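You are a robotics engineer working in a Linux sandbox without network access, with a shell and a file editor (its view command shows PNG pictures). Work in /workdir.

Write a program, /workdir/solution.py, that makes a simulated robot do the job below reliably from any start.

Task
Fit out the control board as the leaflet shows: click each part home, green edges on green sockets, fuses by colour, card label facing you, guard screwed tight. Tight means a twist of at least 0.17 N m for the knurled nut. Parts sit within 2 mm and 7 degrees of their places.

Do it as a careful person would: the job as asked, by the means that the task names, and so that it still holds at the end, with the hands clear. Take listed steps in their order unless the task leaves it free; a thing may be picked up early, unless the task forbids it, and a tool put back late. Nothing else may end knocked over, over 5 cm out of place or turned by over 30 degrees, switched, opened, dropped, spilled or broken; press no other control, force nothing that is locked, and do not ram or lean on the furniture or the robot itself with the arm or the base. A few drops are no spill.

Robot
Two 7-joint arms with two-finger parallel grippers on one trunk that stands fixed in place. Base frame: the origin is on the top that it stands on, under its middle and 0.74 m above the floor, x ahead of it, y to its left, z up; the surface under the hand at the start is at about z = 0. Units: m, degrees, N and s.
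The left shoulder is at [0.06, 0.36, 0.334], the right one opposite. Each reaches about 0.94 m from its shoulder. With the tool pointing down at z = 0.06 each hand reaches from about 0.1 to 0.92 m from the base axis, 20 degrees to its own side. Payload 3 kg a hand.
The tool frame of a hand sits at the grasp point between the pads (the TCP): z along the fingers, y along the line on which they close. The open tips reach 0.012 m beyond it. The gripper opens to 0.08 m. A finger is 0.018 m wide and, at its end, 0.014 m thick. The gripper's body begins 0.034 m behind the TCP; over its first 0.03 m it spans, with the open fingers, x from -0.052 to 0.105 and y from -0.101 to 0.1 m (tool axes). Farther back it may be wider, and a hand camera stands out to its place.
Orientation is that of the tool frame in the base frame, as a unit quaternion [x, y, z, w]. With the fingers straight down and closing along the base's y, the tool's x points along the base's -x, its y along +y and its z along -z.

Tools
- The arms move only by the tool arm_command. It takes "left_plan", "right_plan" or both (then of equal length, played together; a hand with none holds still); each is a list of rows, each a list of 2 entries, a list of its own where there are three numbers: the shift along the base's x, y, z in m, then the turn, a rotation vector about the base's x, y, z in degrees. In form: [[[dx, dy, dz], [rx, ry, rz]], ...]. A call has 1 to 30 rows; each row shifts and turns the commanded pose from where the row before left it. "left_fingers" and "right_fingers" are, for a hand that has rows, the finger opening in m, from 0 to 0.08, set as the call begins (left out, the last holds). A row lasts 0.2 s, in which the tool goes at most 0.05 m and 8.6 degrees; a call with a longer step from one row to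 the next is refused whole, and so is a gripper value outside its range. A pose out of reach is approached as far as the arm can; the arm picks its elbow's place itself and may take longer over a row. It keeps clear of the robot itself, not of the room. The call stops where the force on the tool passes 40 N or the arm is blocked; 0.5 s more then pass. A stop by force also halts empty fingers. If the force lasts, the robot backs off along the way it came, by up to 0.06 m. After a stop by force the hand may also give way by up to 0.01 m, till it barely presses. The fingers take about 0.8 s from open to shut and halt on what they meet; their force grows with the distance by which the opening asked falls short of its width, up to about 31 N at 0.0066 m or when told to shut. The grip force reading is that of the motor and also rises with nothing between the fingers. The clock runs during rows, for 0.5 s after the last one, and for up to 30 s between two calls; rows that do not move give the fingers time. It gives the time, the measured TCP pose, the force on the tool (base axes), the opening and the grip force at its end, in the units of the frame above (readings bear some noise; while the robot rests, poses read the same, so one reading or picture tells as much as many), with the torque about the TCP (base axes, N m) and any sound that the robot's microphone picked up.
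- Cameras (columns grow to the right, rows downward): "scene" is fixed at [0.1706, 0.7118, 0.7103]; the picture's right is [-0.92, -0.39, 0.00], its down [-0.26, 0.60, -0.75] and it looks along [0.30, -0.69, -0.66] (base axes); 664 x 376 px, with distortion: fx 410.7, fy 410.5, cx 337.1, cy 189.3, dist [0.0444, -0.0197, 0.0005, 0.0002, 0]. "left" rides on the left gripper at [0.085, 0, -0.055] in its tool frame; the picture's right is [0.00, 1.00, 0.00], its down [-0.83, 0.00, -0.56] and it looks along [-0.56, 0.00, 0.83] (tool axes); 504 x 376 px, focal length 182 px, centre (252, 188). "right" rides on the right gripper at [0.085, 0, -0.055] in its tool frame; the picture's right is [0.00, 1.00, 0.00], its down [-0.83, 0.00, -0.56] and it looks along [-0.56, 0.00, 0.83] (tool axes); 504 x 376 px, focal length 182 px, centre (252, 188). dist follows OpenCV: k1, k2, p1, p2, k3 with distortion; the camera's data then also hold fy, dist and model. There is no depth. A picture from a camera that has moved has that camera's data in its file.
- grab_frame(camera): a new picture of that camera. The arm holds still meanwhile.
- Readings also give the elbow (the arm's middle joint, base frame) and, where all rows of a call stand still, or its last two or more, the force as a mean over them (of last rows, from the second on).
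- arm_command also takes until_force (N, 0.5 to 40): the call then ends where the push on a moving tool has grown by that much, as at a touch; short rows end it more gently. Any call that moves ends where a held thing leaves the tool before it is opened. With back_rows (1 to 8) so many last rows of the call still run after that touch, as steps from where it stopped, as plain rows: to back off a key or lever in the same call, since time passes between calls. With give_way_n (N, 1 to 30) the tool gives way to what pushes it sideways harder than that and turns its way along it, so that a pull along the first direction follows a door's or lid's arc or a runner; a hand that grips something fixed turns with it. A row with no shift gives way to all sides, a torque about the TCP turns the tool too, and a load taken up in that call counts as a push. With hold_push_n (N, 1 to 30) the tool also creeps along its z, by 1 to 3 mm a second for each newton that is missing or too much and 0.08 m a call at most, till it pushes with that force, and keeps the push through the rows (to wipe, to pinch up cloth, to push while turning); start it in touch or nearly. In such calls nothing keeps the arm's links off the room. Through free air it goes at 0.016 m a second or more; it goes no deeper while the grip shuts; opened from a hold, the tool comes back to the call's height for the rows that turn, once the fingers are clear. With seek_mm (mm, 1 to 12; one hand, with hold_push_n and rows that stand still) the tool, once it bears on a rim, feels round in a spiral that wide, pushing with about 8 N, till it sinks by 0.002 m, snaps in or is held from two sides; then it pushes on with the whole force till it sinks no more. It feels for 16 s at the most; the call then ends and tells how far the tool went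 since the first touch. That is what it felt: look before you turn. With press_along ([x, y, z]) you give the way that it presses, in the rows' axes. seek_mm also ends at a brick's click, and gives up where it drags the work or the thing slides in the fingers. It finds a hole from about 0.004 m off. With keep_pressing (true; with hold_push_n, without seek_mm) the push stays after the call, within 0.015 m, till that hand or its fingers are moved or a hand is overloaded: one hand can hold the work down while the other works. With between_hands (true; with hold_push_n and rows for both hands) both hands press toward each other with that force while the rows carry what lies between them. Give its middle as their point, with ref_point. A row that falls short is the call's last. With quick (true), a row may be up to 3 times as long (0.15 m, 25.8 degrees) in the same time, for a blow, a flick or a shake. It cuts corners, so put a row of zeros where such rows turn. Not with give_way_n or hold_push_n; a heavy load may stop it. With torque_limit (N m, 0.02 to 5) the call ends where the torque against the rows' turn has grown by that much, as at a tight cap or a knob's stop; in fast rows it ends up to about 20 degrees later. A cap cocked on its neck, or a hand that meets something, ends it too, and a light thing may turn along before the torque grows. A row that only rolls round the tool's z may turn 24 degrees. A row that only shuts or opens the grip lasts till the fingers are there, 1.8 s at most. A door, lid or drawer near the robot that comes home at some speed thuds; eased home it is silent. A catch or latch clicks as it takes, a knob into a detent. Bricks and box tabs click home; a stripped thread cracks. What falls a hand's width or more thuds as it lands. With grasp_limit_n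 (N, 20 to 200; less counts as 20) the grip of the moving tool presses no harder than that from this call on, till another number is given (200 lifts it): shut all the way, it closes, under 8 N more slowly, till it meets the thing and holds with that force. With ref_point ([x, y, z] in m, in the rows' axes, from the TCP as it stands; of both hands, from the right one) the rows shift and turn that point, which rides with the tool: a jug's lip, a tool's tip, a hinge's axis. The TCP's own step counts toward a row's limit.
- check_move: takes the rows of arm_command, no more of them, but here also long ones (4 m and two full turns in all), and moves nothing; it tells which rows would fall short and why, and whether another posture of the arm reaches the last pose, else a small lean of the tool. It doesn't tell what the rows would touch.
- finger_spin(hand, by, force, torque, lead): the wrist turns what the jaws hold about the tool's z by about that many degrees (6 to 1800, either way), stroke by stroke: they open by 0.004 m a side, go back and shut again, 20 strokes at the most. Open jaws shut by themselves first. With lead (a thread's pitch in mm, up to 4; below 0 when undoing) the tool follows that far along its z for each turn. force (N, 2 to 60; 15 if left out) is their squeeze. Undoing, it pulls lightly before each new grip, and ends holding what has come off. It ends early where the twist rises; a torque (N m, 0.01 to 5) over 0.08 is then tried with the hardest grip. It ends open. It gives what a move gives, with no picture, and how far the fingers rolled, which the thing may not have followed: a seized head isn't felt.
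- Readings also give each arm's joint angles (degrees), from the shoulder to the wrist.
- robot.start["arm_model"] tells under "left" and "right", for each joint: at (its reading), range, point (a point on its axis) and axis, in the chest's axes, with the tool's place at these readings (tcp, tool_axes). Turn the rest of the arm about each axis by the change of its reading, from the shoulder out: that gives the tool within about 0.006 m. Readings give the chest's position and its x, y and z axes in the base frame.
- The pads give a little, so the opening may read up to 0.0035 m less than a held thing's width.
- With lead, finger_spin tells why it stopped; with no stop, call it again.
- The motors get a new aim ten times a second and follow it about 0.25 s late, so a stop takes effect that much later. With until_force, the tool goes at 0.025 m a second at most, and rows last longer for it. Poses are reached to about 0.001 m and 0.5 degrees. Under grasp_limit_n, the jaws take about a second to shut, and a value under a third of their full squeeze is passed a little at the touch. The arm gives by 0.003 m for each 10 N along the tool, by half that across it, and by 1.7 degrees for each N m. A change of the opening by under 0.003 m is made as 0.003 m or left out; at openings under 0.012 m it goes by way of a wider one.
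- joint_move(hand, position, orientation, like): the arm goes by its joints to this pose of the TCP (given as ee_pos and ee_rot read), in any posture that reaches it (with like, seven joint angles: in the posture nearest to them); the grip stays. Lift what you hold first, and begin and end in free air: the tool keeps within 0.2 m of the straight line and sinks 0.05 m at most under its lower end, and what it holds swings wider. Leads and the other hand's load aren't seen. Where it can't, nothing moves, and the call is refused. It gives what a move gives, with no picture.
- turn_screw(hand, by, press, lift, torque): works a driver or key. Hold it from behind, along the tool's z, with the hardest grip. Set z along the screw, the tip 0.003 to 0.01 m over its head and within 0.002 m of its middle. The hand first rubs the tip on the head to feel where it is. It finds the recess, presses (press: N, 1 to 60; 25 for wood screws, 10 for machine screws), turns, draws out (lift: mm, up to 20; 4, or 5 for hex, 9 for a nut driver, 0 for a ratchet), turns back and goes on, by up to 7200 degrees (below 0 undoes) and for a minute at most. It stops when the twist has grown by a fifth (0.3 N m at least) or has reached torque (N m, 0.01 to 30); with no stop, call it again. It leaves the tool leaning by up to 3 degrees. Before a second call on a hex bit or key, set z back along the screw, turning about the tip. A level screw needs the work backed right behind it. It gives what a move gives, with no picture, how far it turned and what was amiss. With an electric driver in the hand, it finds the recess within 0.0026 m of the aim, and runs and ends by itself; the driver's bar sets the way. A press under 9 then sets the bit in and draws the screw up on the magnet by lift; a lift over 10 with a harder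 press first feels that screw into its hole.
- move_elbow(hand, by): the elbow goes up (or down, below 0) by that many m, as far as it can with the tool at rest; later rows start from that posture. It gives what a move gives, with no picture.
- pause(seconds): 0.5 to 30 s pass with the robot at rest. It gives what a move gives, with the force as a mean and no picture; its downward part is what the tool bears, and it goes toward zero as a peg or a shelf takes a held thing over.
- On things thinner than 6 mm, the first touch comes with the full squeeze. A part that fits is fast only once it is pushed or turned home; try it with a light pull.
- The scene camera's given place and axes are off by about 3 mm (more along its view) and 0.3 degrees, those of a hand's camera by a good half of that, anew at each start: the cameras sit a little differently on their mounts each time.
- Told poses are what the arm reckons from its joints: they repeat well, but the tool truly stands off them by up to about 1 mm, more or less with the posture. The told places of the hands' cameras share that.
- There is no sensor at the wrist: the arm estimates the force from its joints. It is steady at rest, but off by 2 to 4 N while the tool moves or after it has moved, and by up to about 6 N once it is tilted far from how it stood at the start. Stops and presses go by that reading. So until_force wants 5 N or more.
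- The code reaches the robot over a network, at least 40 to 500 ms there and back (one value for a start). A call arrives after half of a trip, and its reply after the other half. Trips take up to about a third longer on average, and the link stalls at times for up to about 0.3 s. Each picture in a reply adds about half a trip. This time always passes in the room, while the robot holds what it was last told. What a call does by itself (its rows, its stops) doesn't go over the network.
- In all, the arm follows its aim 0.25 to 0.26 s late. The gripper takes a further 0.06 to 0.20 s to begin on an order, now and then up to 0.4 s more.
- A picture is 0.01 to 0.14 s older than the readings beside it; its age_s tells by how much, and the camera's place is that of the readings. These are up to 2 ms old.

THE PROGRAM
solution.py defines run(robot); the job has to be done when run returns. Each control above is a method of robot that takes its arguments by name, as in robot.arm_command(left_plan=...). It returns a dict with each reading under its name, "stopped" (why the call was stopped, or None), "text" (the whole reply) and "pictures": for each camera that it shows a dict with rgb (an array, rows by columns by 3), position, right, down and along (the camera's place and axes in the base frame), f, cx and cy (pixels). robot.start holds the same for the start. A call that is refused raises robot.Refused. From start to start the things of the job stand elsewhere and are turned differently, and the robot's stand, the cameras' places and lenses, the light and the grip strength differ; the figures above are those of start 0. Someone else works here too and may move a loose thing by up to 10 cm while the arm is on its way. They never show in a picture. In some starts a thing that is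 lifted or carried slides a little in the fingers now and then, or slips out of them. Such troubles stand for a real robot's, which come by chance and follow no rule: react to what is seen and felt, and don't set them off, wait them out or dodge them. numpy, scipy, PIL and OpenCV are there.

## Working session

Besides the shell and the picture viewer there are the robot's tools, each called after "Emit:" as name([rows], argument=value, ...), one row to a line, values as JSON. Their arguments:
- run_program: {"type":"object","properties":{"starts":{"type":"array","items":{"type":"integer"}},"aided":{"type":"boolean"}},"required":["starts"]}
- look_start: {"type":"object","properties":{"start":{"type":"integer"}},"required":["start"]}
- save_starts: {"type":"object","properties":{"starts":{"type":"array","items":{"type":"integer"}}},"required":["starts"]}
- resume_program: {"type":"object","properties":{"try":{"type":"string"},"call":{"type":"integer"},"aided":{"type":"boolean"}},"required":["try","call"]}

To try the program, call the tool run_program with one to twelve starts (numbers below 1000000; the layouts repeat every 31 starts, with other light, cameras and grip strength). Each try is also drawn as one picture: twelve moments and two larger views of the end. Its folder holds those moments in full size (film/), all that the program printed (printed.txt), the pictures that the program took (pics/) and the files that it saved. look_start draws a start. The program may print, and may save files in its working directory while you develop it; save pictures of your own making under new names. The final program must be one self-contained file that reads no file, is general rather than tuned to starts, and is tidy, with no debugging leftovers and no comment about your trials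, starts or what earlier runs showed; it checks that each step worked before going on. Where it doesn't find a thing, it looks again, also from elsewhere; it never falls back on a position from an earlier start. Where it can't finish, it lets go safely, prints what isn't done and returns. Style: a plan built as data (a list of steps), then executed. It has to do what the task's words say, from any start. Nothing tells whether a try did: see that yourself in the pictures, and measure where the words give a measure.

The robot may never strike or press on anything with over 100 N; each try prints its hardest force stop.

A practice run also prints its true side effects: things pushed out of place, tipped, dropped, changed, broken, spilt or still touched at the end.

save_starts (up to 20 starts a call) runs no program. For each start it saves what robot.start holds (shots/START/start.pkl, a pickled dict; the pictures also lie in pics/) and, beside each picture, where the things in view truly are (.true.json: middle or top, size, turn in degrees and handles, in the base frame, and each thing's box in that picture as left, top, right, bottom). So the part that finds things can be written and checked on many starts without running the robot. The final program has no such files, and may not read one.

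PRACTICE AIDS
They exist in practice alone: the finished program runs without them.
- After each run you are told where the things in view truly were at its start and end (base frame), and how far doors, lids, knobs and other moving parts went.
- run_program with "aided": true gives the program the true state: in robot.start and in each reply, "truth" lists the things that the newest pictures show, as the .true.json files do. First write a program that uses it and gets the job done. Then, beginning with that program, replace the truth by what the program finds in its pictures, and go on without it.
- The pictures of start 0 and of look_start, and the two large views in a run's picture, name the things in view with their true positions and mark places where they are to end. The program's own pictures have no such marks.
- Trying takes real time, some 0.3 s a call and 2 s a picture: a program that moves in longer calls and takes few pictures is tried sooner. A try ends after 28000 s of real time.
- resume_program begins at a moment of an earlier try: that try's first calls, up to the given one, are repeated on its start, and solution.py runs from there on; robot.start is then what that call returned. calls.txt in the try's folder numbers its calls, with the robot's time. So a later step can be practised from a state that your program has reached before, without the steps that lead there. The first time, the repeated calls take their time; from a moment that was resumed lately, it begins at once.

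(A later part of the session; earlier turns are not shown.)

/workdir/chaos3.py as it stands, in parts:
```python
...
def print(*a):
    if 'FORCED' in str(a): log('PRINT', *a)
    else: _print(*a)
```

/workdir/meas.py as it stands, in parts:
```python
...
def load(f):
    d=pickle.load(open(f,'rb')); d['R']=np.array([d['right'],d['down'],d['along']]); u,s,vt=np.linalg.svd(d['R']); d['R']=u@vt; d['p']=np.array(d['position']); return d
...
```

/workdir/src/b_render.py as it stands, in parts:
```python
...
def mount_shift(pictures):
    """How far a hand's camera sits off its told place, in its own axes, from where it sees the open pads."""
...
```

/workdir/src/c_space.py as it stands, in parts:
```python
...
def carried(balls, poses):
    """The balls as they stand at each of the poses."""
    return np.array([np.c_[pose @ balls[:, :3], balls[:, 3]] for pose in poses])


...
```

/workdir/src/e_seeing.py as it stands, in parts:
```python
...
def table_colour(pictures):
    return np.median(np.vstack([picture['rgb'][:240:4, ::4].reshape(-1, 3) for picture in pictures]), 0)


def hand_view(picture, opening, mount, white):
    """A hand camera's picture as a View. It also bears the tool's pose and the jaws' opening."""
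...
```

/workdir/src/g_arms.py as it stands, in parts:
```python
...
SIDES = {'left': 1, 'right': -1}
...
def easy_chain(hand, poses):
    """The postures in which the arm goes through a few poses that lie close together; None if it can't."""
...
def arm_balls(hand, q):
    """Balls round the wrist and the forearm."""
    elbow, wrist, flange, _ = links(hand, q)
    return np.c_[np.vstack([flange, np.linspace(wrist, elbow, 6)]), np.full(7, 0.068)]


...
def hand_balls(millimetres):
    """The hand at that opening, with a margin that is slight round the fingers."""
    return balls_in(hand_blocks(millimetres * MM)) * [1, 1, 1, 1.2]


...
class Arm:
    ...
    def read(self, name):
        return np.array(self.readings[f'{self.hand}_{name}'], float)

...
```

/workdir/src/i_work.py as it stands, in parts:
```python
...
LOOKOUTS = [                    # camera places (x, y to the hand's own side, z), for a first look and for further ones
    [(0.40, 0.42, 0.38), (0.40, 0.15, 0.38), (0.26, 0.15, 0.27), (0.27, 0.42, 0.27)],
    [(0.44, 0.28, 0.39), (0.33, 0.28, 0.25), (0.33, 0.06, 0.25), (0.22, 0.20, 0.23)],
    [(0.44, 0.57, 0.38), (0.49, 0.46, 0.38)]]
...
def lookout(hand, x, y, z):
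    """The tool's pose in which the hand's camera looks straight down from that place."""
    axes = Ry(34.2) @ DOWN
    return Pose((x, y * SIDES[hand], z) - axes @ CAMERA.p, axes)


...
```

Emit:
run_program(starts=[310,311,312,313,314,315,316,317,318,319])

```text
start 310: the program ran to its end; ended at 1528 s after 919 calls; force stops 1, the hardest at 40 N; side effects: none; picture: runs/043_start310/film.png
truly, at the start (base frame, m): driver guard middle [0.534, -0.148, 0.005], turned 5.0 degrees; stepper driver middle [0.401, 0.289, 0.008], turned -91.0 degrees; stepper driver middle [0.383, 0.353, 0.008], turned 113.0 degrees; stepper driver middle [0.43, 0.171, 0.008], turned 175.0 degrees; stepper driver middle [0.236, 0.236, 0.008], turned -89.0 degrees; stepper driver middle [0.323, 0.319, 0.008], turned 119.0 degrees; fuse middle [0.355, -0.09, 0.002], turned -111.0 degrees; fuse middle [0.307, -0.068, 0.002], turned -103.0 degrees; wireless module middle [0.442, 0.042, 0.007], turned 81.0 degrees; memory card middle [0.245, -0.169, 0.021], turned -80.0 degrees; knurled nut middle [0.344, -0.144, 0.007], turned -158.0 degrees; knurled nut middle [0.417, -0.062, 0.007], turned 137.0 degrees; leaflet middle [0.607, 0.19, 0.133], turned -99.0 degrees
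truly, at the end (base frame, m): driver guard middle [0.343, 0.09, 0.051], turned -90.0 degrees; stepper driver middle [0.343, 0.062, 0.029], turned -90.0 degrees; stepper driver middle [0.343, 0.118, 0.029], turned -90.0 degrees; stepper driver middle [0.343, 0.034, 0.029], turned -90.0 degrees; stepper driver middle [0.343, 0.09, 0.029], turned -90.0 degrees; stepper driver middle [0.343, 0.146, 0.029], turned -90.0 degrees; fuse middle [0.285, 0.162, 0.026], turned 90.0 degrees; fuse middle [0.285, 0.128, 0.026], turned 90.0 degrees; wireless module middle [0.285, 0.082, 0.023], turned -90.0 degrees; memory card middle [0.285, 0.028, 0.03], turned -90.0 degrees; knurled nut middle [0.343, 0.175, 0.063], turned 163.0 degrees; knurled nut middle [0.343, 0.005, 0.063], turned 131.0 degrees; clamp knob middle [0.32, 0.668, 0.099], turned -90.0 degrees; gear guard middle [0.32, 0.689, 0.088], turned -90.0 degrees; new gear middle [0.32, 0.668, 0.072], turned -82.0 degrees; ring gear middle [0.185, -0.8, 0.008], turned -90.0 degrees
blue fuse: the blue fuse slipped out of the right hand
blue fuse: the blue fuse slipped out of the left hand

start 311: the program ran to its end; ended at 2252 s after 1290 calls; force stops 2, the hardest at 40 N; side effects: none; picture: runs/043_start311/film.png
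truly, at the start (base frame, m): driver guard middle [0.407, -0.123, 0.005], turned -94.0 degrees; stepper driver middle [0.452, 0.224, 0.008], turned -50.0 degrees; stepper driver middle [0.206, 0.206, 0.008], turned 50.0 degrees; stepper driver middle [0.4, 0.266, 0.008], turned 110.0 degrees; stepper driver middle [0.32, 0.337, 0.008], turned 133.0 degrees; stepper driver middle [0.18, 0.119, 0.008], turned -61.0 degrees; fuse middle [0.247, -0.049, 0.002], turned 7.0 degrees; fuse middle [0.311, -0.134, 0.002], turned -124.0 degrees; wireless module middle [0.161, 0.255, 0.007], turned 9.0 degrees; memory card middle [0.126, -0.063, 0.021], turned -92.0 degrees; knurled nut middle [0.433, 0.11, 0.007], turned -69.0 degrees; knurled nut middle [0.179, 0.072, 0.007], turned 102.0 degrees; leaflet middle [0.595, 0.065, 0.133], turned -87.0 degrees
truly, at the end (base frame, m): driver guard middle [0.343, 0.14, 0.051], turned -90.0 degrees; stepper driver middle [0.343, 0.196, 0.029], turned -90.0 degrees; stepper driver middle [0.343, 0.112, 0.029], turned -90.0 degrees; stepper driver middle [0.343, 0.14, 0.029], turned -90.0 degrees; stepper driver middle [0.343, 0.168, 0.029], turned -90.0 degrees; stepper driver middle [0.343, 0.084, 0.029], turned -90.0 degrees; fuse middle [0.285, 0.212, 0.026], turned 90.0 degrees; fuse middle [0.285, 0.178, 0.026], turned 90.0 degrees; wireless module middle [0.285, 0.132, 0.023], turned -90.0 degrees; memory card middle [0.285, 0.078, 0.03], turned -90.0 degrees; knurled nut middle [0.343, 0.225, 0.063], turned 53.0 degrees; knurled nut middle [0.343, 0.055, 0.063], turned -71.0 degrees; ring gear middle [0.185, -0.75, 0.008], turned -90.0 degrees; cross brace middle [0.35, -0.705, 0.005], turned -82.0 degrees; sun gear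 middle [0.35, -0.815, 0.034], turned -80.0 degrees; cracked gear middle [0.3, 0.58, 0.012], turned -90.0 degrees
driver E0: the stepper driver is no longer where it was
driver X: the stepper driver slipped out of the left hand
driver X: the stepper driver slipped out of the right hand
wireless module: the wireless module slipped out of the right hand
left nut: the knurled nut slipped out of the right hand
left nut: the right hand did not get hold of the knurled nut

start 312: the program ran to its end; ended at 1350 s after 851 calls; force stops 0; side effects: none; picture: runs/043_start312/film.png
truly, at the start (base frame, m): driver guard middle [0.509, -0.313, 0.005], turned -173.0 degrees; stepper driver middle [0.248, 0.232, 0.008], turned -112.0 degrees; stepper driver middle [0.13, -0.122, 0.008], turned -101.0 degrees; stepper driver middle [0.238, 0.29, 0.008], turned 33.0 degrees; stepper driver middle [0.458, 0.268, 0.008], turned 16.0 degrees; stepper driver middle [0.149, 0.214, 0.008], turned -139.0 degrees; fuse middle [0.368, -0.259, 0.002], turned -117.0 degrees; fuse middle [0.323, -0.207, 0.002], turned 125.0 degrees; wireless module middle [0.427, 0.214, 0.007], turned 22.0 degrees; memory card middle [0.276, -0.321, 0.021], turned -89.0 degrees; knurled nut middle [0.05, -0.167, 0.007], turned -49.0 degrees; knurled nut middle [0.226, -0.175, 0.007], turned 178.0 degrees; leaflet middle [0.639, 0.06, 0.133], turned -99.0 degrees
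truly, at the end (base frame, m): driver guard middle [0.343, -0.009, 0.051], turned -90.0 degrees; stepper driver middle [0.343, -0.038, 0.029], turned -90.0 degrees; stepper driver middle [0.343, 0.018, 0.029], turned -90.0 degrees; stepper driver middle [0.343, -0.01, 0.029], turned -90.0 degrees; stepper driver middle [0.343, -0.066, 0.029], turned -90.0 degrees; stepper driver middle [0.343, 0.046, 0.029], turned -90.0 degrees; fuse middle [0.285, 0.062, 0.026], turned 90.0 degrees; fuse middle [0.285, 0.028, 0.026], turned 90.0 degrees; wireless module middle [0.285, -0.018, 0.023], turned -90.0 degrees; memory card middle [0.285, -0.072, 0.03], turned -90.0 degrees; knurled nut middle [0.343, 0.075, 0.063], turned -58.0 degrees; knurled nut middle [0.343, -0.095, 0.063], turned -2.0 degrees; clamp knob middle [0.32, 0.568, 0.099], turned -90.0 degrees; gear guard middle [0.32, 0.589, 0.088], turned -90.0 degrees; new gear middle [0.32, 0.568, 0.072], turned -82.0 degrees; scrap tray middle [0.33, 0.78, 0.014], turned -90.0 degrees
right nut: the left hand did not get hold of the knurled nut

start 313: the program ran to its end; ended at 1464 s after 782 calls; force stops 1, the hardest at 62 N; side effects: none; picture: runs/043_start313/film.png
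truly, at the start (base frame, m): driver guard middle [0.361, -0.188, 0.005], turned -92.0 degrees; stepper driver middle [0.153, 0.245, 0.008], turned -171.0 degrees; stepper driver middle [0.326, 0.292, 0.008], turned 125.0 degrees; stepper driver middle [0.262, 0.272, 0.008], turned 98.0 degrees; stepper driver middle [0.217, 0.072, 0.008], turned 180.0 degrees; stepper driver middle [0.443, -0.082, 0.008], turned -120.0 degrees; fuse middle [0.292, -0.213, 0.002], turned 150.0 degrees; fuse middle [0.151, 0.025, 0.002], turned -131.0 degrees; wireless module middle [0.183, 0.157, 0.007], turned -81.0 degrees; knurled nut middle [0.458, 0.082, 0.007], turned 129.0 degrees; knurled nut middle [0.236, -0.102, 0.007], turned 94.0 degrees; leaflet middle [0.629, -0.02, 0.133], turned -85.0 degrees; slot rack middle [0.232, -0.213, 0.009], turned -91.0 degrees
truly, at the end (base frame, m): driver guard middle [0.343, 0.041, 0.051], turned -90.0 degrees; stepper driver middle [0.343, 0.096, 0.029], turned -90.0 degrees; stepper driver middle [0.343, 0.012, 0.029], turned -90.0 degrees; stepper driver middle [0.343, 0.04, 0.029], turned -90.0 degrees; stepper driver middle [0.343, -0.016, 0.029], turned -90.0 degrees; stepper driver middle [0.343, 0.068, 0.029], turned -90.0 degrees; fuse middle [0.285, 0.112, 0.026], turned 90.0 degrees; fuse middle [0.285, 0.078, 0.026], turned 90.0 degrees; wireless module middle [0.285, 0.032, 0.023], turned -91.0 degrees; memory card middle [0.285, -0.022, 0.03], turned -90.0 degrees; knurled nut middle [0.343, 0.125, 0.063], turned -49.0 degrees; knurled nut middle [0.343, -0.045, 0.063], turned -18.0 degrees; clamp knob middle [0.32, 0.618, 0.099], turned -90.0 degrees; gear guard middle [0.32, 0.639, 0.088], turned -90.0 degrees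; new gear middle [0.32, 0.618, 0.072], turned -82.0 degrees; ring gear middle [0.185, -0.85, 0.008], turned -90.0 degrees

start 314: the program ran to its end; ended at 2541 s after 1242 calls; force stops 4, the hardest at 135 N; side effects: pressed on pegboard with the arm or base; picture: runs/043_start314/film.png
truly, at the start (base frame, m): driver guard middle [0.334, -0.113, 0.005], turned -102.0 degrees; stepper driver middle [0.091, 0.207, 0.008], turned -164.0 degrees; stepper driver middle [0.205, 0.29, 0.008], turned -175.0 degrees; stepper driver middle [0.36, 0.291, 0.008], turned -37.0 degrees; stepper driver middle [0.173, 0.237, 0.008], turned 149.0 degrees; fuse middle [0.098, -0.074, 0.007], turned 97.0 degrees; fuse middle [0.223, -0.072, 0.002], turned 7.0 degrees; wireless module middle [0.255, 0.368, 0.007], turned 33.0 degrees; memory card middle [0.077, -0.152, 0.021], turned -101.0 degrees; knurled nut middle [0.071, 0.115, 0.007], turned -1.0 degrees; knurled nut middle [0.37, 0.123, 0.007], turned 177.0 degrees; leaflet middle [0.526, 0.19, 0.133], turned -90.0 degrees
truly, at the end (base frame, m): driver guard middle [0.243, 0.09, 0.051], turned 90.0 degrees; stepper driver middle [0.243, 0.062, 0.029], turned -90.0 degrees; stepper driver middle [0.243, 0.034, 0.029], turned -90.0 degrees; stepper driver middle [0.243, 0.09, 0.029], turned -90.0 degrees; stepper driver middle [0.243, 0.118, 0.029], turned -90.0 degrees; fuse middle [0.185, 0.162, 0.026], turned -90.0 degrees; fuse middle [0.185, 0.128, 0.026], turned 90.0 degrees; wireless module middle [0.185, 0.082, 0.023], turned -90.0 degrees; memory card middle [0.185, 0.028, 0.03], turned -90.0 degrees; knurled nut middle [0.243, 0.175, 0.063], turned -19.0 degrees;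 knurled nut middle [0.243, 0.005, 0.063], turned 11.0 degrees; cross brace middle [0.25, -0.755, 0.005], turned -82.0 degrees; sun gear middle [0.25, -0.865, 0.034], turned -80.0 degrees; ring gear middle [0.085, -0.8, 0.008], turned -90.0 degrees; cracked gear middle [0.2, 0.53, 0.012], turned -90.0 degrees
driver Z: the stepper driver slipped out of the right hand
driver Y: the stepper driver slipped out of the right hand
driver X: the stepper driver slipped out of the right hand
blue fuse: the blue fuse slipped out of the left hand
blue fuse: the blue fuse slipped out of the right hand

start 315: the program ran to its end; ended at 1623 s after 839 calls; force stops 1, the hardest at 40 N; side effects: none; picture: runs/043_start315/film.png
truly, at the start (base frame, m): driver guard middle [0.335, -0.412, 0.005], turned 172.0 degrees; stepper driver middle [0.2, 0.274, 0.008], turned -22.0 degrees; stepper driver middle [0.052, 0.081, 0.008], turned -120.0 degrees; stepper driver middle [0.206, 0.004, 0.008], turned 125.0 degrees; stepper driver middle [0.2, 0.114, 0.008], turned -108.0 degrees; stepper driver middle [0.166, -0.058, 0.008], turned -134.0 degrees; fuse middle [0.238, -0.179, 0.002], turned 102.0 degrees; fuse middle [0.317, -0.144, 0.003], turned -10.0 degrees; wireless module middle [0.136, 0.244, 0.007], turned 69.0 degrees; memory card middle [0.152, -0.241, 0.021], turned -100.0 degrees; knurled nut middle [0.303, -0.265, 0.007], turned -55.0 degrees; knurled nut middle [0.423, -0.122, 0.007], turned -165.0 degrees; leaflet middle [0.581, -0.027, 0.133], turned -92.0 degrees; cross brace middle [0.35, -0.855, 0.005], turned -82.0 degrees
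truly, at the end (base frame, m): driver guard middle [0.343, -0.01, 0.051], turned -90.0 degrees; stepper driver middle [0.343, 0.018, 0.029], turned -90.0 degrees; stepper driver middle [0.343, 0.046, 0.029], turned -90.0 degrees; stepper driver middle [0.343, -0.066, 0.029], turned -90.0 degrees; stepper driver middle [0.343, -0.038, 0.029], turned -90.0 degrees; stepper driver middle [0.343, -0.01, 0.029], turned -90.0 degrees; fuse middle [0.285, 0.062, 0.026], turned 90.0 degrees; fuse middle [0.285, 0.028, 0.026], turned 90.0 degrees; wireless module middle [0.285, -0.018, 0.024], turned -91.0 degrees; memory card middle [0.285, -0.072, 0.03], turned -90.0 degrees; knurled nut middle [0.343, -0.095, 0.063], turned -68.0 degrees; knurled nut middle [0.343, 0.075, 0.063], turned 155.0 degrees; cross brace middle [0.35, -0.855, 0.005], turned -82.0 degrees; ring gear middle [0.185, -0.9, 0.008], turned -90.0 degrees; sun gear middle [0.35, -0.965, 0.034], turned -80.0 degrees; cracked gear middle [0.3, 0.43, 0.012], turned -90.0 degrees

start 316: the program ran to its end; ended at 1404 s after 771 calls; force stops 0; side effects: none; picture: runs/043_start316/film.png
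truly, at the start (base frame, m): driver guard middle [0.323, -0.165, 0.005], turned -15.0 degrees; stepper driver middle [0.368, 0.432, 0.008], turned 96.0 degrees; stepper driver middle [0.238, 0.499, 0.008], turned -55.0 degrees; stepper driver middle [0.304, -0.001, 0.008], turned -148.0 degrees; stepper driver middle [0.42, 0.448, 0.008], turned -74.0 degrees; stepper driver middle [0.195, 0.201, 0.008], turned 140.0 degrees; fuse middle [0.434, 0.052, 0.002], turned -16.0 degrees; fuse middle [0.366, 0.034, 0.002], turned -82.0 degrees; wireless module middle [0.393, 0.326, 0.007], turned 75.0 degrees; memory card middle [0.133, 0.019, 0.021], turned -116.0 degrees; knurled nut middle [0.42, 0.256, 0.007], turned 126.0 degrees; knurled nut middle [0.334, -0.083, 0.007], turned 69.0 degrees; leaflet middle [0.601, 0.2, 0.133], turned -88.0 degrees
truly, at the end (base frame, m): driver guard middle [0.343, 0.191, 0.051], turned -90.0 degrees; stepper driver middle [0.343, 0.19, 0.029], turned -90.0 degrees; stepper driver middle [0.343, 0.218, 0.029], turned -90.0 degrees; stepper driver middle [0.343, 0.134, 0.029], turned -90.0 degrees; stepper driver middle [0.343, 0.162, 0.029], turned -90.0 degrees; stepper driver middle [0.343, 0.246, 0.029], turned -90.0 degrees; fuse middle [0.285, 0.262, 0.026], turned 90.0 degrees; fuse middle [0.285, 0.228, 0.026], turned 90.0 degrees; wireless module middle [0.285, 0.182, 0.023], turned -90.0 degrees; memory card middle [0.285, 0.128, 0.03], turned -90.0 degrees; knurled nut middle [0.343, 0.275, 0.063], turned 166.0 degrees; knurled nut middle [0.343, 0.105, 0.063], turned -13.0 degrees; clamp knob middle [0.32, 0.768, 0.099], turned -90.0 degrees; gear guard middle [0.32, 0.789, 0.088], turned -90.0 degrees; new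 gear middle [0.32, 0.768, 0.072], turned -82.0 degrees; ring gear middle [0.185, -0.7, 0.008], turned -90.0 degrees

start 317: the program ran to its end; ended at 1578 s after 840 calls; force stops 2, the hardest at 48 N; side effects: none; picture: runs/043_start317/film.png
truly, at the start (base frame, m): driver guard middle [0.391, -0.214, 0.005], turned 102.0 degrees; stepper driver middle [0.112, 0.073, 0.008], turned -83.0 degrees; stepper driver middle [0.146, 0.133, 0.008], turned -71.0 degrees; stepper driver middle [0.378, 0.17, 0.008], turned 118.0 degrees; stepper driver middle [0.328, 0.347, 0.008], turned -126.0 degrees; stepper driver middle [0.211, 0.454, 0.008], turned 149.0 degrees; fuse middle [0.144, 0.0, 0.002], turned 66.0 degrees; fuse middle [0.314, -0.043, 0.002], turned 163.0 degrees; wireless module middle [0.403, 0.4, 0.007], turned -40.0 degrees; knurled nut middle [0.113, 0.234, 0.007], turned -114.0 degrees; knurled nut middle [0.414, 0.227, 0.007], turned 13.0 degrees; leaflet middle [0.56, 0.101, 0.133], turned -90.0 degrees
truly, at the end (base frame, m): driver guard middle [0.293, 0.14, 0.051], turned 90.0 degrees; stepper driver middle [0.293, 0.196, 0.029], turned -90.0 degrees; fuse middle [0.235, 0.212, 0.026], turned 90.0 degrees; fuse middle [0.235, 0.178, 0.026], turned 90.0 degrees; wireless module middle [0.235, 0.132, 0.023], turned -90.0 degrees; knurled nut middle [0.293, 0.225, 0.063], turned -55.0 degrees; cross brace middle [0.3, -0.705, 0.005], turned -82.0 degrees; sun gear middle [0.3, -0.815, 0.034], turned -80.0 degrees; ring gear middle [0.135, -0.75, 0.008], turned -90.0 degrees; cracked gear middle [0.25, 0.58, 0.012], turned -90.0 degrees; gearbox base middle [0.2, -0.975, 0.034], turned -90.0 degrees
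wireless module: the left hand does not get to [0.24 0.13 0.06]

start 318: the program ran to its end; ended at 2092 s after 1214 calls; force stops 3, the hardest at 40 N; side effects: none; picture: runs/043_start318/film.png
truly, at the start (base frame, m): driver guard middle [0.388, -0.133, 0.005], turned -80.0 degrees; stepper driver middle [0.438, 0.277, 0.008], turned -25.0 degrees; stepper driver middle [0.449, 0.113, 0.008], turned -8.0 degrees; stepper driver middle [0.166, 0.26, 0.008], turned 109.0 degrees; stepper driver middle [0.275, 0.278, 0.008], turned 18.0 degrees; stepper driver middle [0.191, 0.147, 0.008], turned 122.0 degrees; fuse middle [0.205, -0.024, 0.002], turned 133.0 degrees; fuse middle [0.134, 0.014, 0.002], turned 79.0 degrees; wireless module middle [0.197, 0.069, 0.007], turned -150.0 degrees; knurled nut middle [0.125, 0.171, 0.007], turned 123.0 degrees; knurled nut middle [0.482, 0.054, 0.007], turned -55.0 degrees; leaflet middle [0.635, 0.094, 0.133], turned -87.0 degrees; slot rack middle [0.253, -0.195, 0.009], turned -80.0 degrees
truly, at the end (base frame, m): driver guard middle [0.388, -0.133, 0.005], turned -80.0 degrees; stepper driver middle [0.343, 0.034, 0.029], turned -90.0 degrees; stepper driver middle [0.343, 0.062, 0.029], turned -90.0 degrees; stepper driver middle [0.343, 0.146, 0.029], turned -90.0 degrees; stepper driver middle [0.343, 0.09, 0.029], turned -90.0 degrees; stepper driver middle [0.343, 0.118, 0.029], turned -90.0 degrees; fuse middle [0.285, 0.162, 0.026], turned 90.0 degrees; fuse middle [0.285, 0.128, 0.026], turned 90.0 degrees; wireless module middle [0.285, 0.082, 0.023], turned -90.0 degrees; memory card middle [0.437, 0.0, 0.012], turned 31.0 degrees; knurled nut middle [0.125,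 0.171, 0.007], turned 123.0 degrees; knurled nut middle [0.482, 0.054, 0.007], turned -55.0 degrees; ring gear middle [0.185, -0.8, 0.008], turned -90.0 degrees; cross brace middle [0.35, -0.755, 0.005], turned -82.0 degrees; sun gear middle [0.35, -0.865, 0.034], turned -80.0 degrees; gearbox base middle [0.25, -1.025, 0.034], turned -90.0 degrees
memory card: the memory card does not click home
memory card: the memory card does not click home
memory card: the memory card does not click home
memory card: the card is held the wrong way round
memory card: the memory card does not click home
memory card: the card is held the wrong way round
memory card: the memory card does not click home
memory card: the memory card does not click home
Not done: memory card, guard, right nut, left nut

start 319: the program ran to its end; ended at 1493 s after 871 calls; force stops 1, the hardest at 40 N; side effects: none; picture: runs/043_start319/film.png
truly, at the start (base frame, m): driver guard middle [0.369, -0.15, 0.005], turned -79.0 degrees; stepper driver middle [0.46, 0.122, 0.008], turned -18.0 degrees; stepper driver middle [0.187, 0.165, 0.008], turned -146.0 degrees; stepper driver middle [0.451, 0.016, 0.008], turned 105.0 degrees; stepper driver middle [0.319, 0.408, 0.008], turned 125.0 degrees; stepper driver middle [0.175, 0.239, 0.008], turned -86.0 degrees; fuse middle [0.17, -0.14, 0.002], turned -17.0 degrees; fuse middle [0.181, 0.064, 0.002], turned -2.0 degrees; wireless module middle [0.489, 0.304, 0.007], turned 180.0 degrees; knurled nut middle [0.194, -0.002, 0.007], turned 59.0 degrees; leaflet middle [0.626, 0.091, 0.133], turned -87.0 degrees; slot rack middle [0.232, -0.138, 0.009], turned -99.0 degrees
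truly, at the end (base frame, m): driver guard middle [0.343, 0.09, 0.051], turned -90.0 degrees; wireless module middle [0.285, 0.082, 0.024], turned -90.0 degrees; knurled nut middle [0.343, 0.005, 0.063], turned 164.0 degrees; knurled nut middle [0.343, 0.175, 0.063], turned 16.0 degrees; new gear middle [0.32, 0.668, 0.072], turned -82.0 degrees; ring gear middle [0.185, -0.8, 0.008], turned -90.0 degrees; cross brace middle [0.35, -0.755, 0.005], turned -82.0 degrees; sun gear middle [0.35, -0.865, 0.034], turned -80.0 degrees; gearbox base middle [0.25, -1.025, 0.034], turned -90.0 degrees
yellow fuse: the yellow fuse does not click home
```

```bash
cd /workdir; ls runs/043_start314 runs/043_start314/pics | head -20; head -5 runs/043_start314/calls.txt; grep -n -i -E "stop|force" runs/043_start314/calls.txt | grep -v -E "changed by as much|until_force|torque" | cut -c1-400 | head -20
```

```text
runs/043_start314:
calls.txt
film
film.png
pics
printed.txt
solution.py

runs/043_start314/pics:
000_left.json
000_left.png
000_right.json
000_right.png
000_scene.json
000_scene.png
004_left.json
004_left.png
008_left.json
008_left.png
010_left.json
1 1.1 s arm_command
2 2.6 s arm_command
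3 4.6 s joint_move
4 5.0 s grab_frame
5 6.5 s joint_move
```

View /workdir/runs/043_start314/film.png

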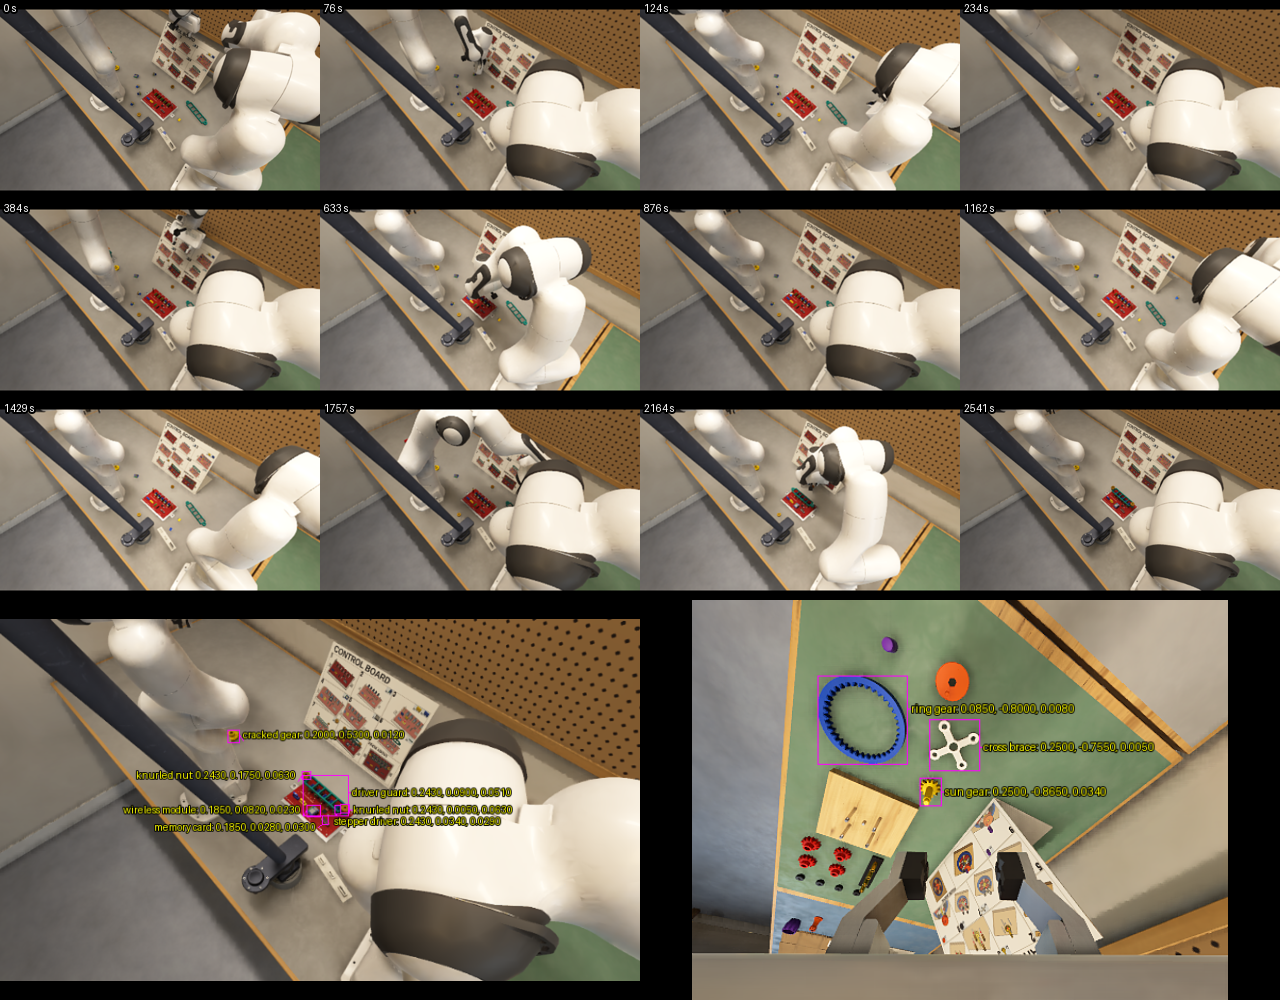

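```bash
cd /workdir && cat dev.py | head -40; cat > tmp/w1.py <<'E'
exec(open('/workdir/dev.py').read())
import json
for tier in LOOKOUTS:
  for pl in tier:
    for h in SIDES:
        g=lookout(h,*pl); q=easy_chain(h,[g])[0]; ab=arm_balls(h,q); hb=carried(hand_balls(80),[g])[0]
        print(pl,h,'arm max x %.3f z %.2f'%((ab[:,0]+ab[:,3]).max(),ab[(ab[:,0]).argmax(),2]),'hand %.3f'%(hb[:,0]+hb[:,3]).max())
for f in sorted(glob.glob('/workdir/runs/043_start314/pics/*.json'),key=lambda f:int(f.split('/')[-1].split('_')[0])):
    j=json.load(open(f))
    if j['position'][2]>0.37 and j['position'][0]>0.43 and abs(j['position'][1])>0.4: print(f.split('/')[-1],j['position'])
E
./py tmp/w1.py
```

```text
import pickle,glob,time,sys,json
sys.path.insert(0,"/workdir")
for _f in sorted(glob.glob('/workdir/src/[a-z]_*.py')): exec(compile(open(_f).read(),_f,'exec'))
np.set_printoptions(precision=3,suppress=True,linewidth=170)
def pk(f): return pickle.load(open(f,'rb'))
_M={}
def calib(s,c):
    if (s,c) not in _M:
        P=[pk(f'/workdir/sv/{s}/x_s{k}{c}.pkl') for k in range(4)]; _M[s,c]=mount_shift(P),table_colour(P)
    return _M[s,c]
def hand_of(d): return min(('left','right'),key=lambda h:norm(np.array(d['reads'][h+'_ee_pos'])-d['position']))
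def vw(f,s=2):
    d=pk(f); h=hand_of(d); return hand_view(d,d['reads'][h+'_opening'],*calib(s,h[0]))
def truth(s):
    o=[]
    for n in('s1r','s2r','s0r','s3r','s1l','s2l','s0l','s3l'):
        for t in pk(f'/workdir/sv/{s}/x_{n}.pkl')['truth']:
            if not any(t['centre']==u['centre'] for u in o): o.append(t)
    return o
def u8(x): return np.clip(x*140,0,255).astype(np.uint8)[:,:,::-1].copy()
def side(view,mesh,zoom=4,margin=8,win=None):
    w=win or view.window(mesh,margin)
    if (w[1]-w[0]).min()<3: return [np.zeros((10,10,3),np.uint8)]*3
    L=view.render(mesh,w,zoom); col=expected_colours(mesh)
    a=cv2.resize(view.crop(w),None,fx=zoom,fy=zoom,interpolation=cv2.INTER_CUBIC); b=col[L]
    e=(L//6!=np.roll(L//6,1,0))|(L//6!=np.roll(L//6,1,1)); o=a.copy(); o[e]=o[e]*0.3+np.array([1.4,0,1.4])
    return [u8(x) for x in (a,o,b)]
def sheet(ims,cols,name='/workdir/tmp/m.png'):
    H=max(i.shape[0] for i in ims); W=max(i.shape[1] for i in ims); rows=(len(ims)+cols-1)//cols
    out=np.zeros((H*rows,W*cols,3),np.uint8)
    for k,i in enumerate(ims): out[k//cols*H:k//cols*H+i.shape[0],k%cols*W:k%cols*W+i.shape[1]]=i
    cv2.imwrite(name,out); print(out.shape)
def zoomat(v,p,r,size=380,mesh=None):
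    p=np.array(p,float); c=v.project(p); k=v.f*r/((p-v.p)@v.R[2]); A=np.array([[2*k/size,0,c[0]-k-.5+k/size],[0,2*k/size,c[1]-k-.5+k/size]])
    im=cv2.warpAffine(v.image,A,(size,size),flags=cv2.INTER_CUBIC|cv2.WARP_INVERSE_MAP)
    if mesh is not None:
        z=size/2/k; w=View(im,v.p,v.R,v.f*z,(v.centre-c+k)*z); L=w.render(mesh,w.whole)//6
        e=(L!=np.roll(L,1,0))|(L!=np.roll(L,1,1)); im[e]=im[e]*0.3+np.array([1.4,0,1.4])
    return u8(im)
def yaw_of(R): return np.degrees(np.arctan2(R[1,0],R[0,0]))
(0.4, 0.42, 0.38) left arm max x 0.624 z 0.46 hand 0.566
(0.4, 0.42, 0.38) right arm max x 0.624 z 0.46 hand 0.566
(0.4, 0.15, 0.38) left arm max x 0.624 z 0.46 hand 0.566
(0.4, 0.15, 0.38) right arm max x 0.624 z 0.46 hand 0.566
(0.26, 0.15, 0.27) left arm max x 0.484 z 0.35 hand 0.426
(0.26, 0.15, 0.27) right arm max x 0.484 z 0.35 hand 0.426
(0.27, 0.42, 0.27) left arm max x 0.494 z 0.35 hand 0.436
(0.27, 0.42, 0.27) right arm max x 0.494 z 0.35 hand 0.436
(0.44, 0.28, 0.39) left arm max x 0.664 z 0.47 hand 0.606
(0.44, 0.28, 0.39) right arm max x 0.664 z 0.47 hand 0.606
(0.33, 0.28, 0.25) left arm max x 0.554 z 0.33 hand 0.496
(0.33, 0.28, 0.25) right arm max x 0.554 z 0.33 hand 0.496
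(0.33, 0.06, 0.25) left arm max x 0.554 z 0.33 hand 0.496
(0.33, 0.06, 0.25) right arm max x 0.554 z 0.33 hand 0.496
(0.22, 0.2, 0.23) left arm max x 0.444 z 0.31 hand 0.386
(0.22, 0.2, 0.23) right arm max x 0.444 z 0.31 hand 0.386
(0.44, 0.57, 0.38) left arm max x 0.664 z 0.46 hand 0.606
(0.44, 0.57, 0.38) right arm max x 0.664 z 0.46 hand 0.606
(0.49, 0.46, 0.38) left arm max x 0.714 z 0.46 hand 0.656
(0.49, 0.46, 0.38) right arm max x 0.714 z 0.46 hand 0.656
415_left.json [0.4399, 0.5698, 0.3808]
443_right.json [0.4402, -0.5694, 0.3791]
571_left.json [0.4403, 0.5703, 0.3807]
598_right.json [0.4405, -0.5692, 0.3791]
706_left.json [0.4394, 0.5716, 0.3805]
733_right.json [0.4408, -0.5696, 0.3794]
802_left.json [0.4396, 0.571, 0.3811]
830_right.json [0.441, -0.5693, 0.3797]
```

```bash
cd /workdir && ls runs/043_start318/pics/*.png | sed 's/.*\///' | sort -n | tr '\n' ' '; cat runs/043_start318/printed.txt; cat tmp/c2.py; cat mont.py
```

```text
000_left.png 000_right.png 000_scene.png 004_left.png 008_left.png 010_left.png 014_left.png 019_right.png 023_right.png 025_right.png 029_right.png 038_left.png 050_left.png 057_right.png 076_right.png 101_left.png 114_left.png 121_right.png 138_right.png 159_right.png 169_right.png 177_left.png 193_left.png 216_right.png 241_left.png 253_left.png 261_right.png 277_right.png 301_left.png 323_left.png 332_left.png 338_right.png 354_right.png 379_left.png 394_left.png 400_right.png 415_right.png 438_right.png 466_left.png 477_left.png 484_right.png 500_right.png 520_right.png 528_right.png 547_right.png 554_right.png 561_right.png 607_right.png 619_left.png 634_left.png 645_right.png 665_right.png 672_right.png 685_right.png 719_left.png 730_right.png 741_right.png 750_left.png 768_left.png 781_left.png 816_right.png 828_left.png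 840_left.png 867_left.png 870_left.png 886_right.png 894_left.png 901_right.png 914_right.png 921_right.png 936_right.png 943_right.png 957_right.png 964_right.png 998_right.png 1009_left.png 1021_left.png 1048_left.png 1060_right.png 1070_right.png 1081_left.png 1089_right.png 1102_right.png 1109_right.png 1123_right.png 1130_right.png 1143_right.png 1150_right.png 1184_right.png 1195_left.png 1207_left.png 1216_right.png 1223_right.png 1231_right.png 1238_right.png 1246_right.png 1253_right.png memory card: the memory card does not click home
memory card: the memory card does not click home
memory card: the memory card does not click home
memory card: the card is held the wrong way round
memory card: the memory card does not click home
memory card: the card is held the wrong way round
memory card: the memory card does not click home
memory card: the memory card does not click home
Not done: memory card, guard, right nut, left nut
exec(open('/workdir/tmp/scn.py').read())
ims=[]
for a in sys.argv[1:]:
    run,n,*p=a.split(','); p=np.array(p,float)*MM
    s=min(surveys(run),key=lambda s:abs(s['n']-int(n)))
    V=sorted([rv(run,n) for n in s['pics']],key=lambda v:norm(v.p-p)); V=[v for v in V if not covered(v,v.blocker,8)[tuple(v.project(p).astype(int).clip(0,375)[::-1])]][:3]
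    ims+=[zoomat(v,p,0.045,250) for v in V]
sheet(ims,6,'/workdir/tmp/v.png')
import cv2,sys,numpy as np
# usage: mont.py cols scale file[:x0,y0,x1,y1] ...
cols=int(sys.argv[1]); sc=float(sys.argv[2]); ims=[]
for a in sys.argv[3:]:
    f,*c=a.split(':'); im=cv2.imread(f)
    if c:
        x0,y0,x1,y1=map(int,c[0].split(',')); im=im[max(y0,0):y1,max(x0,0):x1]
    ims.append(cv2.resize(im,None,fx=sc,fy=sc,interpolation=cv2.INTER_CUBIC if sc>1 else cv2.INTER_AREA))
H=max(i.shape[0] for i in ims); W=max(i.shape[1] for i in ims)
rows=(len(ims)+cols-1)//cols
out=np.zeros((H*rows,W*cols,3),np.uint8)
for k,i in enumerate(ims): out[k//cols*H:k//cols*H+i.shape[0],k%cols*W:k%cols*W+i.shape[1]]=i
cv2.imwrite('/workdir/tmp/m.png',out); print(out.shape)
```

```bash
cd /workdir/runs/043_start318/pics && python ../../../mont.py 4 2 520_right.png:170,120,330,280 528_right.png:170,150,330,310 547_right.png:170,150,330,310 554_right.png:170,150,330,310 561_right.png:170,150,330,310 607_right.png:170,120,330,280 619_left.png:170,120,330,280 634_left.png:170,150,330,310 645_right.png:170,150,330,310 665_right.png:170,150,330,310 672_right.png:170,150,330,310 685_right.png:170,150,330,310; grep -n grab ../calls.txt | sed -n '42,60p' | tr '\n' ';'
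```

```text
(960, 1280, 3)
498:498 830.6 s grab_frame;505:505 841.7 s grab_frame;511:511 849.7 s grab_frame;555:555 951.6 s grab_frame;567:567 973.4 s grab_frame;581:581 1002.5 s grab_frame;592:592 1023.7 s grab_frame;611:611 1061.8 s grab_frame;618:618 1070.1 s grab_frame;631:631 1085.2 s grab_frame;664:664 1132.9 s grab_frame;675:675 1154.7 s grab_frame;685:685 1174.2 s grab_frame;694:694 1190.4 s grab_frame;712:712 1227.3 s grab_frame;724:724 1257.8 s grab_frame;758:758 1310.4 s grab_frame;770:770 1334.3 s grab_frame;782:782 1354.6 s grab_frame;
```

View /workdir/tmp/m.png

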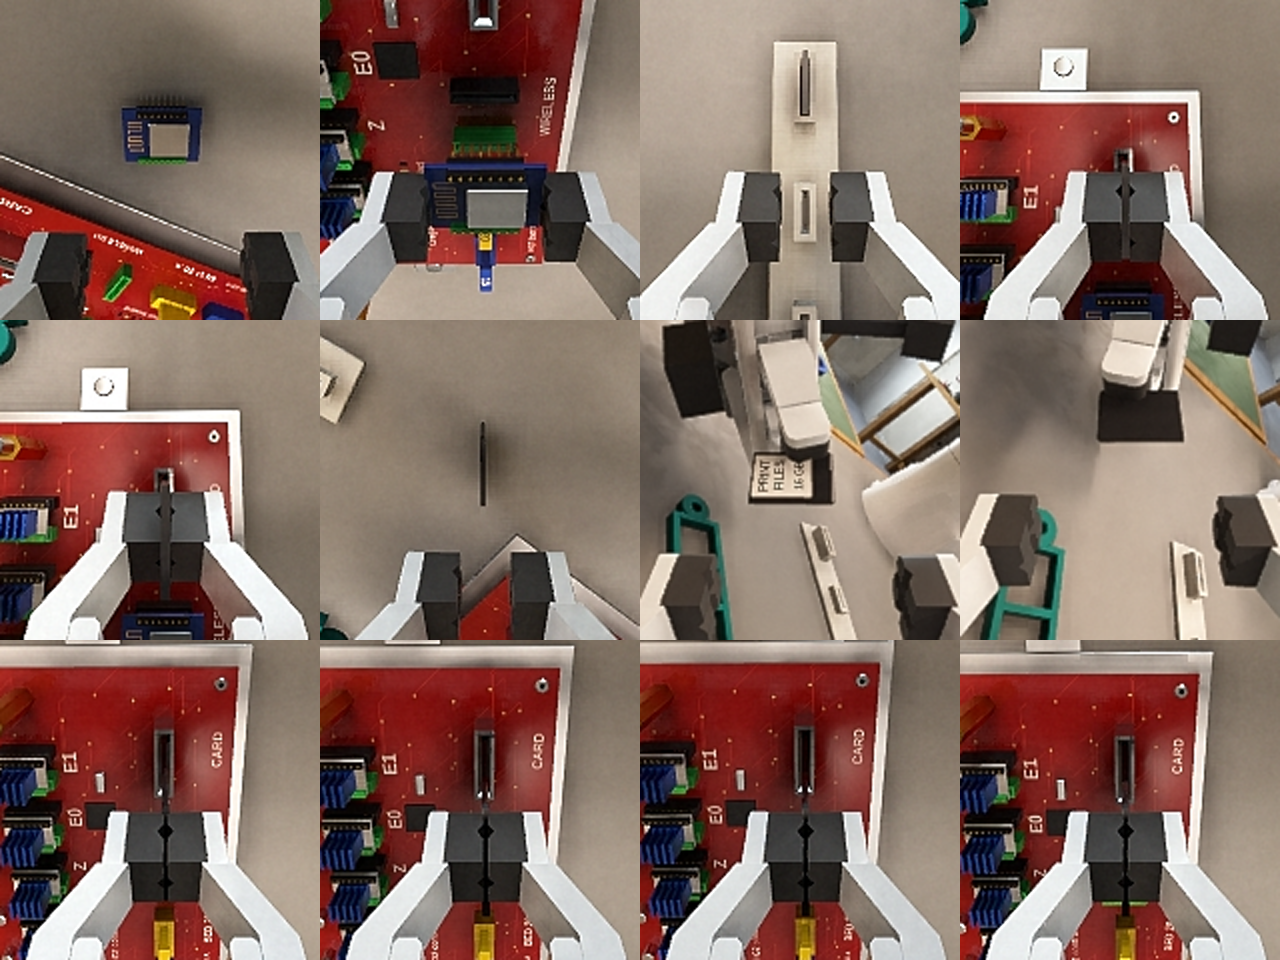

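```bash
cd /workdir; sed -n 40,80p dev.py; cat > tmp/pv.py <<'E'
exec(open('/workdir/dev.py').read())
import os
def pics(run): return sorted((int(os.path.basename(f).split('_')[0]),os.path.basename(f).split('_')[1][:-5]) for f in glob.glob(f'/workdir/runs/{run}/pics/*.json'))
def pic(run,n):
    f=glob.glob(f'/workdir/runs/{run}/pics/{n:03d}_*.json')[0]; j=json.load(open(f)); j['rgb']=cv2.imread(f[:-4]+'png')[:,:,::-1]; j['hand']=f.split('_')[-1][:-5]; j['position']=np.array(j['position']); return j
@functools.lru_cache(None)
def cal2(run,h):
    P=[pic(run,n) for n,c in pics(run) if c==h and n>0][:4]; return mount_shift(P),table_colour(P)
def pview(run,n,op):
    j=pic(run,n); return hand_view(j,op,*cal2(run,j['hand']))
E
cat runs/043_start318/pics/554_right.json; echo; cat runs/043_start318/pics/561_right.json; echo; sed -n 498,556p runs/043_start318/calls.txt | tr '\n' ';'
cd runs/043_start318/pics; python ../../../mont.py 3 4 547_right.png:210,130,295,260 554_right.png:210,170,295,300 561_right.png:210,170,295,320
```

```text
def yaw_of(R): return np.degrees(np.arctan2(R[1,0],R[0,0]))
def survey_views(s):
    import os
    V=[vw(f'/workdir/sv/{s}/x_s{k}{c}.pkl',s) for k in range(4) for c in 'lr']; f=f'/workdir/tmp/leaf{s}.pkl'
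    if not os.path.exists(f): L=find_leaflet(V,NOTHING); pickle.dump((L.p,L.R),open(f,'wb'))
    L=Pose(*pk(f))
    for v in V: v.seen,v.clear=contrast(v,STAND_MESH+LEAFLET_MESH.placed(L))
    return V,L
_RM={}
def rv(run,n):
    """view of picture n of a run, with calibration from its first survey"""
    run=glob.glob(f'/workdir/runs/{run}')[0]; d=pk(f'{run}/p{n:04d}.pkl'); h=hand_of(d)
    if (run,h) not in _RM:
        P=[p for p in map(pk,sorted(glob.glob(run+'/p[0-9]*.pkl'))[:8]) if hand_of(p)==h]; _RM[run,h]=mount_shift(P),table_colour(P)
    v=hand_view(d,d['reads'][h+'_opening'],*_RM[run,h]); v.truth=d['truth']; v.hand=h; v.reads=d['reads']; return v
def near_truth(v,p): return min(v.truth,key=lambda t:norm(np.array(t['centre'])-p))
{"position": [0.2844, 0.0105, 0.1807], "right": [-1.0, 0.0002, 0.0021], "down": [-0.0003, 0.9826, -0.186], "along": [-0.0021, -0.186, -0.9826], "f": 182.0, "cx": 252.0, "cy": 188.0, "age_s": 0.049}
{"position": [0.284, 0.0106, 0.1805], "right": [-1.0, 0.0012, -0.0014], "down": [0.0014, 0.9827, -0.1857], "along": [0.0011, -0.1857, -0.9827], "f": 182.0, "cx": 252.0, "cy": 188.0, "age_s": 0.052}
498 830.6 s grab_frame;499 832.2 s arm_command;500 835.5 s arm_command;501 836.6 s arm_command;502 839.0 s arm_command;503 841.4 s joint_move;504 841.5 s check_move;505 841.7 s grab_frame;506 843.9 s arm_command;507 846.8 s arm_command;508 848.1 s arm_command;509 849.4 s joint_move;510 849.5 s check_move;511 849.7 s grab_frame;512 851.9 s arm_command;513 855.1 s arm_command;514 856.4 s arm_command;515 857.4 s arm_command;516 858.5 s arm_command;517 859.6 s arm_command;518 860.7 s arm_command;519 861.7 s arm_command;520 862.8 s arm_command;521 864.3 s arm_command;522 865.5 s arm_command;523 890.2 s arm_command;524 891.3 s arm_command;525 892.4 s arm_command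;526 893.5 s arm_command;527 894.6 s arm_command;528 895.6 s arm_command;529 897.1 s arm_command;530 898.4 s arm_command;531 917.0 s arm_command;532 918.1 s arm_command;533 919.2 s arm_command;534 920.3 s arm_command;535 921.4 s arm_command;536 922.5 s arm_command;537 924.1 s arm_command;538 926.4 s joint_move;539 926.6 s check_move;540 928.1 s arm_command;541 931.8 s arm_command;542 932.9 s arm_command;543 934.1 s arm_command;544 935.5 s arm_command;545 936.7 s arm_command;546 937.8 s arm_command;547 939.2 s joint_move;548 941.4 s joint_move;549 943.7 s joint_move;550 945.0 s joint_move;551 947.4 s joint_move;552 949.5 s joint_move;553 951.3 s joint_move;554 951.5 s check_move;555 951.6 s grab_frame;556 953.2 s arm_command;(600, 1020, 3)
```

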